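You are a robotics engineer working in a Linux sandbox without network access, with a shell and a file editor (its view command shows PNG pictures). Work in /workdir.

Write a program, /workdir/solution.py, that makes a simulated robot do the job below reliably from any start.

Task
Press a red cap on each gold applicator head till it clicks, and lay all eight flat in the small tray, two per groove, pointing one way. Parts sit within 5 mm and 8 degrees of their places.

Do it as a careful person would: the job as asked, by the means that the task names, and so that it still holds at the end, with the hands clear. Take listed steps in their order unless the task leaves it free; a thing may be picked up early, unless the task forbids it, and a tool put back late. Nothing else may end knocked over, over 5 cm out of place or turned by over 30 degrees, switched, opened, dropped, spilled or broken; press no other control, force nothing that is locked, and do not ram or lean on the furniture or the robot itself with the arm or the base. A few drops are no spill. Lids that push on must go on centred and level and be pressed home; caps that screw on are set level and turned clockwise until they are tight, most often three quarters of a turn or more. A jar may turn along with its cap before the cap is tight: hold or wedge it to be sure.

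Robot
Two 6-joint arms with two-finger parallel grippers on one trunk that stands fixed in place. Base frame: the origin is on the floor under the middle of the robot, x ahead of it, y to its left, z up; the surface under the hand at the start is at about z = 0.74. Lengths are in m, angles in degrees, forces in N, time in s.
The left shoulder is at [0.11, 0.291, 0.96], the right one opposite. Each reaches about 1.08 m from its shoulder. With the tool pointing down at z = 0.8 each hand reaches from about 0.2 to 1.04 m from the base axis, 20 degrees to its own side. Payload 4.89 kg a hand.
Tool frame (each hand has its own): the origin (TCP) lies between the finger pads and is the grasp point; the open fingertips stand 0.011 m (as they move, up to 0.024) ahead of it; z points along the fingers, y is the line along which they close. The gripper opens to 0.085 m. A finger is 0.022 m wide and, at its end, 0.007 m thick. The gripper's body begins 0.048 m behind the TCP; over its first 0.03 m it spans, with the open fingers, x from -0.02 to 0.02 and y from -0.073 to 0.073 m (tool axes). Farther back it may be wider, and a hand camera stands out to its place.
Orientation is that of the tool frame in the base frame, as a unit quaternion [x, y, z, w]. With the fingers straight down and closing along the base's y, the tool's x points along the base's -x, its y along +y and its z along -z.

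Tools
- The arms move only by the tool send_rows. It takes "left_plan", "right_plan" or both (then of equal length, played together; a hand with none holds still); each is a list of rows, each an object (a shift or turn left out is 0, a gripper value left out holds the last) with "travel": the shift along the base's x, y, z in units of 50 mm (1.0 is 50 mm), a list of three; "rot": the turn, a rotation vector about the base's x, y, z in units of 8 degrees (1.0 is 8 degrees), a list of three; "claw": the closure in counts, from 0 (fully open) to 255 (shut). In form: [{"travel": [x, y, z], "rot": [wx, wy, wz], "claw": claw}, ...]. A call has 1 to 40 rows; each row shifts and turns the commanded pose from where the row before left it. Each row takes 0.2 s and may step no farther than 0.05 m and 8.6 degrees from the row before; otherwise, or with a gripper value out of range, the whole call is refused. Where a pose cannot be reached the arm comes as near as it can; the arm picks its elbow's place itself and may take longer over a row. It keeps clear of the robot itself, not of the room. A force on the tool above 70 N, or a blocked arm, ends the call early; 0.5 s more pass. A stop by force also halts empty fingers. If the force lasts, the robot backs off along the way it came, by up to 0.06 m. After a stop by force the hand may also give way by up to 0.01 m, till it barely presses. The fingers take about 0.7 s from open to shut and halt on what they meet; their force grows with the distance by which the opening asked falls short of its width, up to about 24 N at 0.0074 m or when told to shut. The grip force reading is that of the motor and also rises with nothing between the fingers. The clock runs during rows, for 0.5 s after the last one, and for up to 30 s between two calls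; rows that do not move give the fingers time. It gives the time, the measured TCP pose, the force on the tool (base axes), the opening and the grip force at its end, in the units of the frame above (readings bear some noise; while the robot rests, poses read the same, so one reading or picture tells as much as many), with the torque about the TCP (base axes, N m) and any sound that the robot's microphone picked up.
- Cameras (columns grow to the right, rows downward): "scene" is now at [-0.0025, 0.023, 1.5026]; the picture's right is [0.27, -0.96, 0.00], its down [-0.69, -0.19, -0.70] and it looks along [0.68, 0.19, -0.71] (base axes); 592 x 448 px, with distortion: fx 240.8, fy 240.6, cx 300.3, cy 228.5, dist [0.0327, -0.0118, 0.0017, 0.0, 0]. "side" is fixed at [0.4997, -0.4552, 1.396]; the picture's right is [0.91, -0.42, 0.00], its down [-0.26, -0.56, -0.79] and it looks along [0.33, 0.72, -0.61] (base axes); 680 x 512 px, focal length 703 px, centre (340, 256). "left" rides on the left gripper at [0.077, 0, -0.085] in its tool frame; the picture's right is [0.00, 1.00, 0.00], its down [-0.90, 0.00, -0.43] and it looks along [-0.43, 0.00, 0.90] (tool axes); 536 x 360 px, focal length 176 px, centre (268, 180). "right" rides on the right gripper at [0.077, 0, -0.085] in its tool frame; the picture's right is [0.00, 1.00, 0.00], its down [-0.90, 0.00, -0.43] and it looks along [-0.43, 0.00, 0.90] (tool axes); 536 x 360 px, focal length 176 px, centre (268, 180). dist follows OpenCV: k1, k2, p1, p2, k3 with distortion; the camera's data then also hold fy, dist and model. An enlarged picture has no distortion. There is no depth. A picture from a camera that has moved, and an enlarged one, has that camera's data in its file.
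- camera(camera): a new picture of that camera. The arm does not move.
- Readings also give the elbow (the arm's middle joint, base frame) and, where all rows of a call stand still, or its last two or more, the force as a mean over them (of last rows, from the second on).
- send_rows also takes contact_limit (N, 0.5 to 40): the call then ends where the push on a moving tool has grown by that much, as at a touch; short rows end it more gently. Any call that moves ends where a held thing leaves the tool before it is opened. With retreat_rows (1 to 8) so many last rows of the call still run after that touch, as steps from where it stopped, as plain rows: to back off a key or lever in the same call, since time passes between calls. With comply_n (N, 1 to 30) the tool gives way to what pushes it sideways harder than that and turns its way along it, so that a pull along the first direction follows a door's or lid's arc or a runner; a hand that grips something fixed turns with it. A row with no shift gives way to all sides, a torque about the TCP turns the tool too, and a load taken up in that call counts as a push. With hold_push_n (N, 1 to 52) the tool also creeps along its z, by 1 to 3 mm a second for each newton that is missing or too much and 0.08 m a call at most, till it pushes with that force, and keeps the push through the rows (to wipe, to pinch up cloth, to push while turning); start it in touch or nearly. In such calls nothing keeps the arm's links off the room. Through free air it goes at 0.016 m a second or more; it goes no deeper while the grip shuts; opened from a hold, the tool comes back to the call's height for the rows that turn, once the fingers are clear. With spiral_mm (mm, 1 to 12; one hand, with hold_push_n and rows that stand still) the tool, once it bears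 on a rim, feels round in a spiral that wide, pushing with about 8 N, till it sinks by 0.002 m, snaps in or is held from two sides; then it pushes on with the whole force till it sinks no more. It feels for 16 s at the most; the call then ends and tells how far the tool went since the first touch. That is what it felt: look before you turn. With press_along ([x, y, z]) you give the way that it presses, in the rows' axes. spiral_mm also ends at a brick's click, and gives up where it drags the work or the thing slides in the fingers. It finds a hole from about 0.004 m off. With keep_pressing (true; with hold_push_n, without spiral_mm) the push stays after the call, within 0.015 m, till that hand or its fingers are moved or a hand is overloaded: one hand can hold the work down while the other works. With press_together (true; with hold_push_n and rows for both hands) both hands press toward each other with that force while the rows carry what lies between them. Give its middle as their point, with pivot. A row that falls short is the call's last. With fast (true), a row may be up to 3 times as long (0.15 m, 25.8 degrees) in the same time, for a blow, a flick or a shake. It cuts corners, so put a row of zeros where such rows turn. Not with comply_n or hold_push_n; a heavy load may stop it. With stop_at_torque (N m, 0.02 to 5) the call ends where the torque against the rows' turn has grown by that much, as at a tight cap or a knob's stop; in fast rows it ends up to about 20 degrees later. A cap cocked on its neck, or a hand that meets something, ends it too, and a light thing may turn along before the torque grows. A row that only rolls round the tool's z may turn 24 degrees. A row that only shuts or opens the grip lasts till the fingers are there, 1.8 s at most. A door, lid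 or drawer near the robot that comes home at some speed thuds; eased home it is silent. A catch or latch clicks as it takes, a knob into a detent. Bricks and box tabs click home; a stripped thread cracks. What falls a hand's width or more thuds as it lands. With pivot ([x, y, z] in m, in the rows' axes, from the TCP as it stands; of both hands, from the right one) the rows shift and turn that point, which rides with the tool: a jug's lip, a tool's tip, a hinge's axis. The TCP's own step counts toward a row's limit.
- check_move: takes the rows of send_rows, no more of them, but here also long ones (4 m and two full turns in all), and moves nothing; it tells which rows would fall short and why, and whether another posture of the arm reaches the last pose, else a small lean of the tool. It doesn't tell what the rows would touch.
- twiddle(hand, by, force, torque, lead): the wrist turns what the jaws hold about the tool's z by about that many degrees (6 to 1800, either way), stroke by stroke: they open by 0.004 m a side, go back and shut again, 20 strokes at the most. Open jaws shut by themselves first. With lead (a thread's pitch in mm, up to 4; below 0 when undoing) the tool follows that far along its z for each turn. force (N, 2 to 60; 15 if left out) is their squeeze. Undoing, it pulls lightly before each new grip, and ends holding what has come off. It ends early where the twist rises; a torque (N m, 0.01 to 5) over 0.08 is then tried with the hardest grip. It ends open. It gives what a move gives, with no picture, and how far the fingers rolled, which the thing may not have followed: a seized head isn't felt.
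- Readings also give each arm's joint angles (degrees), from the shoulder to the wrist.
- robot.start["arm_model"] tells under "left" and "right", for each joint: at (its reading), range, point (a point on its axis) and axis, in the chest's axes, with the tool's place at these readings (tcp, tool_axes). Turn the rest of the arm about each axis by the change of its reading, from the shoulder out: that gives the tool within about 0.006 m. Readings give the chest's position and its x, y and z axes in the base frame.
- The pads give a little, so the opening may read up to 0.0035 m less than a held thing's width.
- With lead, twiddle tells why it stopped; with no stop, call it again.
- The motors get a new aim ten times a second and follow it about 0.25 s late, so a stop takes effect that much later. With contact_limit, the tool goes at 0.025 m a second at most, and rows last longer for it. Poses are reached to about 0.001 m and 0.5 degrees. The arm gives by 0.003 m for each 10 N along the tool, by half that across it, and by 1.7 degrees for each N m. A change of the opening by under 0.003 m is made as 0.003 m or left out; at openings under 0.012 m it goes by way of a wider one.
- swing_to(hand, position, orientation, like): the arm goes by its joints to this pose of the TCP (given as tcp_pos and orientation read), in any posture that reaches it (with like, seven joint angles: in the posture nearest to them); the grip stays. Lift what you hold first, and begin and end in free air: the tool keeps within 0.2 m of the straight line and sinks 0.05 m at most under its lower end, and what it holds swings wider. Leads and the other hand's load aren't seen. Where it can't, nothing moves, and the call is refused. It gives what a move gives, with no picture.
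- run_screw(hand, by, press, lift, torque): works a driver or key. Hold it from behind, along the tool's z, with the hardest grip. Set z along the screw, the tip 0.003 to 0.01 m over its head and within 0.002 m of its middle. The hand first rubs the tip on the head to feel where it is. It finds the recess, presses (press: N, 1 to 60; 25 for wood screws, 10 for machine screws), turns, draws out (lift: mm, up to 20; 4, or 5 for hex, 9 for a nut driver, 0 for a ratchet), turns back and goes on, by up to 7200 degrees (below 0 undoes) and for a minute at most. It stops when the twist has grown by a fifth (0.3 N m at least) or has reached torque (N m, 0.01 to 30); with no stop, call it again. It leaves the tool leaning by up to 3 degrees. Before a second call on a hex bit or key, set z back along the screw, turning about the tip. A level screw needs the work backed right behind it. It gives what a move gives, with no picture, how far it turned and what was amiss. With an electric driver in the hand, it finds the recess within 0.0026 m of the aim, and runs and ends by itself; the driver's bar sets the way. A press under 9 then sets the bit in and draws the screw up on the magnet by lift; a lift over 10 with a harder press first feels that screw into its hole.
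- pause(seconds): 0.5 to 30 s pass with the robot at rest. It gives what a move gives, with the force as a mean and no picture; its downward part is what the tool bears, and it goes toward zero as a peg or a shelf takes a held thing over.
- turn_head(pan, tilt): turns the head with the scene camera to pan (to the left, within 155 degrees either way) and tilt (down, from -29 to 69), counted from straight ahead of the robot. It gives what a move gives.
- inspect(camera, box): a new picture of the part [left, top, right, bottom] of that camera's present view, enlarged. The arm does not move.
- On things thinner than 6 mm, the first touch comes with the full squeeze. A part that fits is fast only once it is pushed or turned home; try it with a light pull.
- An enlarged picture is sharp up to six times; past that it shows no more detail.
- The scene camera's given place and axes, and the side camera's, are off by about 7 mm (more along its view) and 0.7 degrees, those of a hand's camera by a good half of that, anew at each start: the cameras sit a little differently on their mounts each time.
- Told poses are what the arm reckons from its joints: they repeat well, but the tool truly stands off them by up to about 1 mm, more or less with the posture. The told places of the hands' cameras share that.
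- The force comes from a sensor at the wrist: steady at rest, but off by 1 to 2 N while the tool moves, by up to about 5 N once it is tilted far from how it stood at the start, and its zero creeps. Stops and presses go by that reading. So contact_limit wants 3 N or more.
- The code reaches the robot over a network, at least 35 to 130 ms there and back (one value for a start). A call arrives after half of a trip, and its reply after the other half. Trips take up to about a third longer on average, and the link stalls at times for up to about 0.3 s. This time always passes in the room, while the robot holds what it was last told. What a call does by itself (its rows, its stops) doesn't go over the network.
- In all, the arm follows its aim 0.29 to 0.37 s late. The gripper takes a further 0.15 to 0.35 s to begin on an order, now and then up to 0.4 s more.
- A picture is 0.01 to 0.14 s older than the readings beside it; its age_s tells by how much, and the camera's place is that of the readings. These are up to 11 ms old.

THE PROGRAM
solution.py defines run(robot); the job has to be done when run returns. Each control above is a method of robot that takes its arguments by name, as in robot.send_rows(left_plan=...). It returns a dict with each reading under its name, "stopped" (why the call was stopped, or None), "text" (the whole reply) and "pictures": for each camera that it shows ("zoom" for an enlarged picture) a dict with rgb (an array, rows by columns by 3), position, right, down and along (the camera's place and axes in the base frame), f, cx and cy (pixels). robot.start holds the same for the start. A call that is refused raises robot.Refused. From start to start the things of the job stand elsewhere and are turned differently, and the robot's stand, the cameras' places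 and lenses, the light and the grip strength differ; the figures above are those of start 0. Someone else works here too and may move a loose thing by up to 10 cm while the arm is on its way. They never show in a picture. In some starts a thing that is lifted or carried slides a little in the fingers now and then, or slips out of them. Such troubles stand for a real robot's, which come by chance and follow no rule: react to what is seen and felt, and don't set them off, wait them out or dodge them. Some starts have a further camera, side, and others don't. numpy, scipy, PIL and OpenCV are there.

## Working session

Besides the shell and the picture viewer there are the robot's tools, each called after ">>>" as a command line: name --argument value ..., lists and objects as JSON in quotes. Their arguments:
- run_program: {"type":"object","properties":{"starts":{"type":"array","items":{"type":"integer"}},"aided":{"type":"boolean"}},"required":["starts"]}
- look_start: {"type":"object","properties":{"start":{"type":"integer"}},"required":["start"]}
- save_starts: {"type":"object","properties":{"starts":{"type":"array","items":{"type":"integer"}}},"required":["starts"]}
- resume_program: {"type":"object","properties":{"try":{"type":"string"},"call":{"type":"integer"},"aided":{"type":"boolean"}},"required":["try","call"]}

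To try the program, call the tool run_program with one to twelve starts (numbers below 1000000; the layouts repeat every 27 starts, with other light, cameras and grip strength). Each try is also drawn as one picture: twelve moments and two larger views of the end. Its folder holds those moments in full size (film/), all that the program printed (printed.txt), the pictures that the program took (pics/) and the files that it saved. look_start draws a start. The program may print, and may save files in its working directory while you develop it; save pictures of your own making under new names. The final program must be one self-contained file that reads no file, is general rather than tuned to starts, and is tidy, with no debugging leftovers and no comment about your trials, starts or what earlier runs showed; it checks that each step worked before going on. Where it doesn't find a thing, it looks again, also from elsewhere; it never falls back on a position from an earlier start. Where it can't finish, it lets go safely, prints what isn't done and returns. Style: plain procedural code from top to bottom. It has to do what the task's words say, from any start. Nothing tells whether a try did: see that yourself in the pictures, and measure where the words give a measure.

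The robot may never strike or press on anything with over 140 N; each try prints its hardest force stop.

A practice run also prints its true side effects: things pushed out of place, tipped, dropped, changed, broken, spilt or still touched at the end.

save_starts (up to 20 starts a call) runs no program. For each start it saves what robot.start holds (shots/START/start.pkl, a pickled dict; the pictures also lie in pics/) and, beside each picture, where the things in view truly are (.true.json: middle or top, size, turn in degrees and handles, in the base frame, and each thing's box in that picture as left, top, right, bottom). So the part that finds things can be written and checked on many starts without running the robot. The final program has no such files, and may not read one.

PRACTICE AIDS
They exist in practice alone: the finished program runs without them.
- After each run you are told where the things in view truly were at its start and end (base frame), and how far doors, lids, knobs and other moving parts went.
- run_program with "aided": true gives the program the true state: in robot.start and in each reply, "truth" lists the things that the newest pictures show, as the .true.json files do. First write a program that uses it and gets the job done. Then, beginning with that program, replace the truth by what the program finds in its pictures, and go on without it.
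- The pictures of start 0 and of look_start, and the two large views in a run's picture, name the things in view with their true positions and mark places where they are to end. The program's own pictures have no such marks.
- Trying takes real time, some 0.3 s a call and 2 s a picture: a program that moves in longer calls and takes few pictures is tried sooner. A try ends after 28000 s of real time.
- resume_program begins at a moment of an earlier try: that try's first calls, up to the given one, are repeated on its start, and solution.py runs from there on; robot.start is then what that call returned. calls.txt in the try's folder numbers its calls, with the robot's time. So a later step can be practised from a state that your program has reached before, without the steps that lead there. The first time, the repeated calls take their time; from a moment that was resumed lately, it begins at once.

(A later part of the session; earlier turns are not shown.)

```bash
cd /workdir; sed -n 830,1260p dev/main.py; cat dev/shim.py
```

```text
        if aside is not None:
            travel(job, aside)
            sights.append(sight_of(job, look(job, points_of(found), 0.018), found, 0.015))
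        if len(sights) > 1 and sights[1]:
            found = recognise(job, sights, part.kind)
    if found.error > POOR_FIT:
        raise RuntimeError('what lies there does not look like a %s' % part.kind)
    if found.out > 0.026:
        raise RuntimeError('a head is not in its cap')
    if state_of(job, part) in ('groove', 'placed') and norm(found.pose[:3, 3] - part.pose[:3, 3]) > 0.012:
        raise RuntimeError('things in the tray have moved')
    if part.kind == 'cap' and found.pose[:3, 0] @ part.pose[:3, 0] < 0:
        found.pose = found.pose @ turn(z=180)
    part.mouth_known &= bool(found.pose[:3, 0] @ part.pose[:3, 0] > 0.8)
    part.pose = found.pose if found.pose[2, 2] > -0.1 else found.pose @ turn(x=180)
    part.out, part.error = 0.0 if part.clicked else found.out, found.error
    if part.kind == 'cap' and not part.mouth_known:
        find_mouth(view, part)


# ---------------------------------------------------------------- grasping

def holds(part, purpose):
    """Ways to hold a part: closing axis, width, point on its x, least and wanted depth, cost."""
    middle = -0.012 if part.kind == 'head' else 0.0
    if purpose == 'insert':
        return [(1, WIDTH, -LENGTH['head'] / 2, 0.002, 0.0045, 0)]
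    if purpose == 'lay':
        return [(1, WIDTH, 0.0, 0.002, 0.0025, 0)]
    if purpose == 'squeeze':
        return [(0, length(part), 0.0, 0.004, 0.007, 0)]
    return [(1, WIDTH, middle, 0.0015, 0.005, 0), (2, THICKNESS, middle, 0.002, 0.005, 8),
            (0, length(part), 0.0, 0.002 if part.kind == 'head' else -0.005, 0.005, 6)]


def spare_height(job, tool, gap, widest=None):
    """How high the fingertips stand over the table or tray under them."""
    tips = apply(tool, tip_corners(gap, widest))
    return (tips[:, 2] - job.table - TRAY_HEIGHT * over_tray(job, tips, 0.001)).min()


def plan_grasp(job, part, purpose, then=()):
    """The best grasp of a part that also lets the hand bring it to the poses `then`."""
    rough = purpose == 'move'
    here, near, options = tool_pose(job), obstacles(job, part), []
    for hold, sign in itertools.product(holds(part, purpose), (1, -1)):
        closing = sign * part.pose[:3, hold[0]]
        if abs(closing[2]) > 0.6:
            continue
        down = closing[2] * closing - (0, 0, 1)
        down /= norm(down)
        square = frame(np.c_[np.cross(closing, down), closing, down], apply(part.pose, [hold[2], 0, 0]))
        base = hold[5] + 0.01 * norm(turn_between(here, square))
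        base += 4 * (purpose == 'insert' and square[:3, 0] @ part.pose[:3, 0] < 0)
        rolls, twists = (0, -4, 4, -8, 8) if rough else (0,), (0, -15, 15, -30, 30) if rough else (0,)
        for pitch, roll in itertools.product(range(-35, 36, 5), rolls):
            tool = square @ turn(x=roll) @ turn(y=pitch)
            slants = np.degrees(np.arccos(np.minimum(np.abs(tool[:3, 2] @ np.c_[(0, 0, 1), part.pose[:3, 2]]), 1)))
            for twist, margin in itertools.product(twists, (0.014, 0.0055)):
                cost = base + 0.008 * slants @ slants + 1.2 * abs(roll) + 0.4 * abs(twist) + 3 * (margin < 0.01)
                options.append((cost, len(options), hold, tool, roll, twist, margin))
    best = None
    for cost, _, (_, width, _, least, wanted, _), square, roll, twist, margin in sorted(options):
        if best and cost >= best.cost:
            break
        opening = min(OPEN, width + margin + 0.0005 * abs(twist))
        advance = shift(z=wanted - fingertip(width))
        tool = square @ turn(z=twist) @ advance
        short = max(0.0, 0.0013 - spare_height(job, tool, width, opening)) / -tool[2, 2]
        if wanted - short < least + width / 3 * np.radians(abs(roll)) or opening < width + 0.005:
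            continue
        tool = tool @ shift(z=-short)
        grip = inv(square @ advance @ shift(z=-short)) @ part.pose
        spare = min([room(job, tool), room(job, tool @ shift(z=-0.035))] + [room(job, pose @ inv(grip)) for pose in then])
        if spare < 0:
            continue
        clear = clearance(tool @ shift(z=fingertip(width) - fingertip(opening)), opening, near)
        cost += 400 * max(0.0, 0.02 - spare) + 3000 * max(0.0, 0.004 - clear)
        if (rough or clear > 0.001) and (best is None or cost < best.cost):
            best = SimpleNamespace(cost=cost, tool=tool, grip=grip, opening=opening, width=width)
    return best


def approach(job, part, purpose, then=()):
    """Hover over a part and look at it; its grasp, or None if it is no longer fit for it."""
    grasp, state = plan_grasp(job, part, purpose, then), state_of(job, part)
    if grasp is None:
        raise RuntimeError('a %s cannot be reached' % part.kind)
    travel(job, raised(job, grasp.tool, grasp.opening), grasp.opening)
    examine(job, part)
    return plan_grasp(job, part, purpose, then) if state_of(job, part) == state else None


def straddle(job, grasp):
    """Bring the open fingers down round the part."""
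    hover, here = raised(job, grasp.tool, grasp.opening), tool_pose(job)
    if norm(hover[:3, 3] - here[:3, 3]) > 0.01 or norm(turn_between(here, hover)) > 6:
        travel(job, hover, grasp.opening)
    elif abs(finger_gap(job) - grasp.opening) > 0.003:
        set_gap(job, grasp.opening)
    if descend(job, grasp.tool) > 0.002:
        raise RuntimeError('the fingers met something on the way down')


def take(job, part, grasp, tolerance):
    """Grip a part and make sure by the opening that it is held."""
    straddle(job, grasp)
    off = (inv(tool_pose(job)) @ grasp.tool)[:3, 3]
    asked = grasp.width - 0.0055
    set_gap(job, asked)
    if not grasp.width - 0.0042 < finger_gap(job) < grasp.width + tolerance:
        set_gap(job, grasp.opening)
        raise RuntimeError('the grip on a %s failed' % part.kind)
    job.parts = [other for other in job.parts if other is not part]
    job.held = SimpleNamespace(part=part, grip=shift(off[0], 0, off[2]) @ grasp.grip, asked=asked)


def carried(job, tool):
    part = new_part(job.held.part.kind, tool @ job.held.grip, job.held.part.out)
    part.clicked = True
    return part


def check_hold(job):
    """See whether the part has slid in the fingers, and allow for it."""
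    tool = tool_pose(job)
    expected = carried(job, tool)
    sight = sight_of(job, look(job, points_of(expected), 0.012), expected, 0.008)
    if sight is None:
        raise RuntimeError('the part does not show between the fingers')
    found = fit([sight], expected, SLIDING, expected.pose[:3, :3])
    tipped = fit([sight], found, TIPPING, expected.pose[:3, :3])
    if tipped.error < found.error - 0.3:
        found = tipped
    if found.error > POOR_FIT:
        raise RuntimeError('the part does not sit in the fingers as it did')
    job.held.grip = inv(tool) @ found.pose


def let_go(job, pose, margin):
    """Open the fingers; the part should then lie at this pose."""
    part, job.held = job.held.part, None
    part.pose = pose
    job.parts.append(part)
    set_gap(job, min(OPEN, finger_gap(job) + margin))


def work_spots(job, near, yaw):
    """Poses on the bare table with room to work, the handiest first."""
    space = free_space(job, [])
    places = GRID[::3, ::3][space[::3, ::3] > 0.03]
    places = places[np.abs(norm(places - job.shoulder[:2]) - 0.61) < 0.25]
    remote = norm(places - near[:2])
    heads = np.array([part.pose[:2, 3] for part in job.parts if part.kind == 'head']).reshape(-1, 2)
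    if len(heads):
        remote = remote + 0.4 * norm(places[:, None] - heads).min(1)
    for place in job.troubles:
        remote = remote + 0.1 * (norm(places - place) < 0.04)
    # After each hitch things are laid another way round, so that it does not repeat itself.
    yaw, yaws = yaw + 50 * len(job.troubles), np.arange(-180, 180, 30)
    widths = np.array([lane_width(space, places, yaw + change) for change in yaws])
    cost = remote + 0.0004 * np.abs(yaws)[:, None] + 5 * np.maximum(0.05 - widths, 0) + 1.0 * (widths < 0.038)
    for index in np.argsort(cost, axis=None)[:6000]:
        change, place = np.unravel_index(index, cost.shape)
        spot = shift(*places[place], job.table) @ turn(z=yaw + yaws[change])
        if all(room(job, spot @ pointing_down((x, 0, 0.028), 180)) > 0.02 for x in (-0.075, 0)):
            yield spot


def put_down(job):
    """Lay what the hand holds flat on a bare spot of the table."""
    part = job.held.part
    if job.held.grip[2, 2] > 0:
        job.held.grip = job.held.grip @ turn(x=180)
    tool = lying(part.kind) @ inv(job.held.grip)
    lean = lean_of(tool)
    tool = spin(-lean * max(0.0, 1 - 25 / max(norm(lean), 1))) @ tool
    lowest = min(points_of(carried(job, tool))[:, 2].min(), apply(tool, tip_corners(finger_gap(job)))[:, 2].min())
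    tool = shift(z=-lowest - 0.002) @ tool
    for attempt in range(3):
        now = carried(job, tool_pose(job)).pose
        spot = next((s for s in work_spots(job, now[:3, 3], yaw_of(now)) if room(job, s @ tool) > 0.01), None)
        if spot is None:
            raise RuntimeError('there is no room to put a part down')
        travel(job, raised(job, spot @ tool, finger_gap(job), straight_up=True))
        if descend(job, spot @ tool) < 0.008 or attempt == 2:
            return let_go(job, spot @ lying(part.kind), 0.012)
        job.bare &= norm(GRID - spot[:2, 3]) > 0.05


# ---------------------------------------------------------------- the steps of the job

def move_aside(job, part):
    """Bring a part from a groove or an awkward place to a bare spot."""
    grasp = approach(job, part, 'move')
    if grasp:
        take(job, part, grasp, 0.015)
        put_down(job)


def check_cap(job, cap):
    """Look at a cap along its length to see how it lies and which end is open."""
    approach(job, cap, 'lay')
    if not cap.mouth_known and state_of(job, cap) == 'table':
        raise RuntimeError('the mouth of a cap does not show')


def entry_poses(cap):
    """The head before the cap's mouth, and slid in as far as the cap lets it."""
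    before = -(LENGTH['cap'] + LENGTH['head']) / 2 - 0.008
    return [cap.pose @ shift(before), cap.pose @ shift(-0.003)]


def insert(job, head, cap):
    """Take a head by its collar and slide it into a lying cap."""
    grasp = approach(job, head, 'insert', entry_poses(cap))
    if grasp is None:
        return
    take(job, head, grasp, 0.002)
    travel(job, raised(job, entry_poses(cap)[0] @ inv(job.held.grip), WIDTH, straight_up=True))
    check_hold(job)
    if job.held.grip[0, 0] > 0:
        examine(job, cap)
    start, end = (pose @ inv(job.held.grip) for pose in entry_poses(cap))
    if state_of(job, cap) != 'table' or not cap.mouth_known or room(job, start) < 0:
        raise RuntimeError('the cap has been moved')
    if not 0.0015 < descend(job, shift(z=-0.0045) @ start, slow=0.0085) < 0.0095:
        raise RuntimeError('the head did not come down on the table')
    here = tool_pose(job)
    end[2, 3] = here[2, 3]
    if send(job, rows_between(here, end, 0.004) + [{}], contact_limit=8):
        send(job, [{}])
    job.parts = [part for part in job.parts if part is not cap]
    reached = inv(cap.pose) @ carried(job, tool_pose(job)).pose
    job.held.part = new_part('pair', cap.pose, 0.004)
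    let_go(job, cap.pose @ shift(reached[0, 3] + (length(job.held.part) - LENGTH['head']) / 2), 0.010)


def squeeze(job, pair):
    """Press cap and head together end to end till they click."""
    grasp = approach(job, pair, 'squeeze')
    if grasp is None:
        return
    straddle(job, grasp)
    for _ in range(2):
        set_gap(job, 0.0)
        spare = finger_gap(job) - LENGTH['pair']
        pair.clicked = -0.002 < spare < (0.0012 if 'snap' in job.reading['text'] else 0.0008)
        set_gap(job, min(OPEN, max(finger_gap(job), LENGTH['pair']) + 0.012))
        if pair.clicked:
            pair.out = 0.0
            return
    raise RuntimeError('a cap did not click')


def free_slot(job):
    """A place in a groove that holds no bare cap, beside a finished part if there is one."""
    slots = []
    for groove in range(len(GROOVES)):
        inside = in_groove(job, groove)
        if len(inside) == 1 and state_of(job, inside[0]) == 'placed':
            other = (inv(job.tray.pose) @ inside[0].pose)[1, 3]
            slots.insert(0, (groove, (other - 3 * np.sign(other) * SLOT) / 2))
        elif not inside:
            slots.append((groove, -SLOT))
    return slots[0] if slots else None


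def lay(job, pair, slot):
    """Take a finished part by its sides and lower it into its place."""
    grasp = approach(job, pair, 'lay', [slot_pose(job, *slot)])
    if grasp is None:
        return
    take(job, pair, grasp, 0.002)
    travel(job, raised(job, slot_pose(job, *slot) @ inv(job.held.grip), WIDTH, straight_up=True))
    follow_tray(job)
    check_hold(job)
    tool = slot_pose(job, *slot) @ inv(job.held.grip)
    tool = shift(z=max(0.0, 0.0008 - spare_height(job, tool, WIDTH))) @ tool
    if descend(job, tool) > 0.003:
        raise RuntimeError('the part did not go down into its groove')
    let_go(job, slot_pose(job, *slot), 0.008)
    travel(job, raised(job, tool_pose(job), finger_gap(job)))
    examine(job, pair)


def next_step(job):
    """The most pressing step with its arguments, or None when nothing is left to do."""
    def among(kinds, *states):
        found = [p for p in job.parts if p.kind in kinds and state_of(job, p) in states and hitches(p) < 5]
        return sorted(found, key=hitches)

    def hitches(part):
        return sum(norm(part.pose[:2, 3] - place) < 0.02 for place in job.troubles)

    def fits(part, purpose, then=()):
        return hitches(part) < 2 and plan_grasp(job, part, purpose, then) is not None

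    for part in among(LENGTH, 'astray') + among(['pair'], 'groove'):
        return move_aside, part
    slot = free_slot(job)
    for pair in among(['pair'], 'table'):
        if not pair.clicked:
            return (squeeze, pair) if fits(pair, 'squeeze') else (move_aside, pair)
        if slot:
            return (lay, pair, slot) if fits(pair, 'lay', [slot_pose(job, *slot)]) else (move_aside, pair)
    heads = among(['head'], 'table')
    for cap in among(['cap'], 'table') if heads else []:
        if not cap.mouth_known:
            return (check_cap, cap) if fits(cap, 'lay') else (move_aside, cap)
        start = entry_poses(cap)[0] @ pointing_down((-0.022, 0, 0.02), 180)
        if (lane_width(free_space(job, [cap]), cap.pose[:2, 3], yaw_of(cap.pose)) < 0.03
                or max(room(job, start), room(job, start @ turn(z=180))) < 0.005):
            return move_aside, cap
        head = min(heads, key=lambda p: norm(p.pose[:2, 3] - cap.pose[:2, 3]) + 0.1 * hitches(p))
        return (insert, head, cap) if fits(head, 'insert', entry_poses(cap)) else (move_aside, head)
    caps = among(['cap'], 'groove') if heads else []
    caps.sort(key=lambda p: (hitches(p) // 2, len(in_groove(job, groove_of(job, p))), -groove_of(job, p)))
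    return (move_aside, caps[0]) if caps else None


def placed_count(job):
    return sum(state_of(job, part) == 'placed' for part in job.parts)


def prepare(job):
    """Find the tray and the room round it, feel the table and calibrate the camera."""
    job.parts = []
    map_table(job, [seek_tray(job)])
    feel_table(job)
    calibrate(job)


def park_right_arm(robot):
    here = shift(*robot.start['right_tcp_pos'])
    robot.send_rows(right_plan=rows_between(here, shift(0.42, -0.5, max(1.1, here[2, 3])), 0.045))


def withdraw(job):
    """Set down anything still held and lift the hand clear."""
    try:
        if job.held:
            put_down(job)
    except (RuntimeError, job.robot.Refused):
        if job.held:
            descend(job, shift(z=-0.04) @ tool_pose(job))
            let_go(job, carried(job, tool_pose(job)).pose, 0.012)
    here = tool_pose(job)
    rows = rows_between(here, shift(z=max(0.0, job.table + 0.15 - here[2, 3])) @ here, 0.02)
    job.robot.send_rows(left_plan=rows)


def run(robot):
    start = robot.start
    job = SimpleNamespace(robot=robot, reading=start, table=0.74, mount=np.zeros(6), cast=None, tray=None,
                          parts=[], held=None, troubles=[])
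    job.shoulder = np.add(start['chest position'], start['arm_model']['left']['point'][0])
    job.lens = camera_of(start['pictures']['left'], job.mount)
    job.lens.pose = inv(tool_pose(job)) @ job.lens.pose
    job.lens_size = start['pictures']['left']['rgb'].shape[1::-1]
    park_right_arm(robot)

    prepared, surveyed, idle_surveys, shuffles, hitches = False, False, 0, 0, 0
    for _ in range(MAX_STEPS):
        step = None
        try:
            if not prepared:
                prepare(job)
                prepared = True
            if job.held:
                put_down(job)
            if not surveyed:
                survey(job, wide=idle_surveys > 1)
                surveyed = True
                if placed_count(job) == COUNT:
                    break
            step = next_step(job)
            if step is None:
                surveyed, idle_surveys = False, idle_surveys + 1
                if idle_surveys > 3:
                    break
            else:
                place = step[1].pose[:2, 3].copy()
                step[0](job, *step[1:])
                shuffles = shuffles + 1 if step[0] is move_aside else 0
                if shuffles > 2:
                    shuffles = 0
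                    raise RuntimeError('moving things aside has not helped')
        except (RuntimeError, robot.Refused) as hitch:
            print('Hitch:', hitch)
            surveyed, hitches = False, hitches + 1
            if step:
                job.troubles.append(place)
            if hitches >= MAX_HITCHES:
                break

    withdraw(job)
    done = placed_count(job)
    if done == COUNT:
        print('All eight heads are capped and lie in the tray.')
    else:
        print('Not done: %d of the %d capped heads are not in their places in the tray.' % (COUNT - done, COUNT))


# ======== development shim ========
import time as _time, traceback as _tb, pickle as _pk
np.set_printoptions(precision=1,suppress=True,linewidth=200)
_LOG=[]; _N=[0]; _J=[None]
def _log(*a):
    j=_J[0]; _LOG.append('%6.1f p%03d '%(j.reading['t'] if j else 0,_N[0])+' '.join(str(x) for x in a))
def _ps(p):
    return '%s%s yaw %.1f up %.2f out %.1f err %.2f'%(p.kind,p.pose[:3,3]*1000,yaw_of(p.pose),p.pose[2,2],p.out*1000,p.error)
def _wrap(name,after=None,before=None):
    f=globals()[name]
    def g(job,*a,**k):
        _J[0]=job; t=_time.process_time()
        b=before(job,*a,**k) if before else None
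        try: r=f(job,*a,**k)
        except RuntimeError as e:
            if not hasattr(e,'seen'): e.seen=1; _log('!! in',name,':',e)
            raise
        if after: after(job,r,b,_time.process_time()-t,*a,**k)
        return r
    g.__name__=name
    globals()[name]=g
def _send(job,r,b,dt,rows,**k):
    if job.reading['t']>1700: raise ValueError('too long')
    x=[l for l in job.reading['text'].split('\n') if 'heard' in l or 'short' in l or 'reach' in l]
    if x or (job.reading['stopped'] and not k): _log('   send',job.reading['stopped'],x)
_wrap('send',_send)
_REC=[]; _TRUTH=[None]
import copy as _cp, sys as _sys
def _look(job,r,b,dt,*a,**k):
    _N[0]+=1
    _REC.append(_cp.deepcopy(dict(n=_N[0],who=_sys._getframe(2).f_code.co_name,reading={k:v for k,v in job.reading.items() if k not in('pictures','truth')},mount=job.mount,cast=job.cast,tray=job.tray,table=job.table,held=job.held,parts=job.parts,truth=_TRUTH[0],subject=_SUBJ[0])))
_SUBJ=[None]
def _true(p):
    if not _TRUTH[0]: return ''
    c=apply(p.pose,[length(p)/2-0.021,0,0]) if p.kind=='pair' else p.pose[:3,3]
    T=[t for t in _TRUTH[0] if ('head' if p.kind=='head' else 'tray' if p.kind=='tray' else 'cap') in t['name'] and 'centre' in t]
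    if not T: return ''
    t=min(T,key=lambda t:norm(c-t['centre']))
    return ' TRUE-est %s dyaw %.1f tilt %d (est %.0f)'%((t['centre']-c)*1000,wrap(t['yaw']-yaw_of(p.pose),90),t['tilt'],np.degrees(np.arccos(p.pose[2,0])))
class _Proxy:
    def __init__(s,r): s.r=r
    def __getattr__(s,n): return getattr(s.r,n)
    def inspect(s,**k):
        x=s.r.inspect(**k); _TRUTH[0]=x.get('truth'); return x
_wrap('look',_look)
_wrap('travel')
_wrap('descend',lambda job,r,b,dt,goal,**k:_log('   descend missing %.1f'%(r*1000),'err',(tool_pose(job)[:3,3]-goal[:3,3])*1000,'F',job.reading['left_wrist_force']))
_wrap('set_gap',lambda job,r,b,dt,gap:_log('   gap asked %.1f got %.1f force %.1f'%(gap*1000,finger_gap(job)*1000,job.reading['left_grasp_force'])))
_wrap('examine',lambda job,r,b,dt,p:_log('  examine',_ps(p),state_of(job,p),'moved',(p.pose[:3,3]-b[:3,3])*1000,'%.1f'%norm(turn_between(b,p.pose)),'mouth' if p.mouth_known else '',_true(p)),lambda job,p:(_SUBJ.__setitem__(0,p),p.pose.copy())[1])
_wrap('follow_tray',lambda job,r,b,dt:_log('  tray',_ps(job.tray),'moved',(job.tray.pose[:3,3]-b[:3,3])*1000,'%.2f'%norm(turn_between(b,job.tray.pose)),_true(job.tray)),lambda job:job.tray.pose.copy())
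_wrap('feel_table',lambda job,r,b,dt:_log('table %.1f'%(job.table*1000)))
_wrap('calibrate',lambda job,r,b,dt:_log('calibrated',np.round(job.mount,2).tolist(),_ps(job.tray),'cpu %.1f'%dt))
def _survey(job,r,b,dt,**k):
    _log('SURVEY',_ps(job.tray),'wall',job.wall[0]*100,'%.3f'%job.wall[1],{c:sum(p.kind==c for p in job.parts) for c in LENGTH},'cpu %.1f'%dt)
    for p in job.parts: _log('      ',_ps(p),state_of(job,p))
    im=np.dstack([job.bare*120+80*(job.to_tall<0),job.bare*120,job.bare*200]).astype('u1')
    im[cells(job.clutter)]=(255,255,0)
    for p in [job.tray]+job.parts: im[cells(points_of(p))]={'tray':(255,255,255),'cap':(255,0,0),'head':(255,200,0),'pair':(0,255,0)}[p.kind]
    im[np.abs(GRID@job.wall[0]-job.wall[1])<0.002]=(255,0,255)
    cv2.imwrite('map%03d.png'%_N[0],im[::-1,::-1,::-1])
_wrap('survey',_survey)
_wrap('seek_tray',lambda job,r,b,dt:_log('seek',_ps(job.tray)))
def _st(job,r,b,dt,g): pass
_wrap('straddle',None,lambda job,g:_log('  grasp cost %.1f open %.1f lean'%(g.cost,g.opening*1000),lean_of(g.tool)[:2],'roll %.0f room %.0f'%(arm_posture(job,g.tool)[1],room(job,g.tool)*1000),'q7',job.reading['left_joint angles'][-1]))
_wrap('take'); _wrap('put_down',lambda job,r,b,dt:_log('  put',_ps(job.parts[-1])))
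def _hold(job,r,b,dt):
    d=inv(b)@job.held.grip; e=carried(job,tool_pose(job))
    _log('  hold',e.kind,'slide',d[:3,3]*1000,'turn',turn_between(np.eye(4),d),'errs',_ERRS[-2:],_true(e))
_ERRS=[]; _fit=fit
def fit(*a,**k):
    r=_fit(*a,**k); _ERRS.append(round(float(r.error),2)); return r
_wrap('check_hold',_hold,lambda job:job.held.grip)
for _n in ('move_aside','check_cap','insert','squeeze','lay'):
    _wrap(_n,None,lambda job,p,*a,_n=_n:_log(_n.upper(),_ps(p),state_of(job,p)))
_run=run
def run(robot):
    t=_time.time()
    try: _run(_Proxy(robot))
    except Exception: _LOG.append(_tb.format_exc()); print(_tb.format_exc()[-600:])
    _log('real %.0f cpu %.0f'%(_time.time()-t,_time.process_time()))
    _pk.dump(_REC,open('rec.pkl','wb'))
    open('log.txt','w').write('\n'.join(_LOG)+'\n')
```

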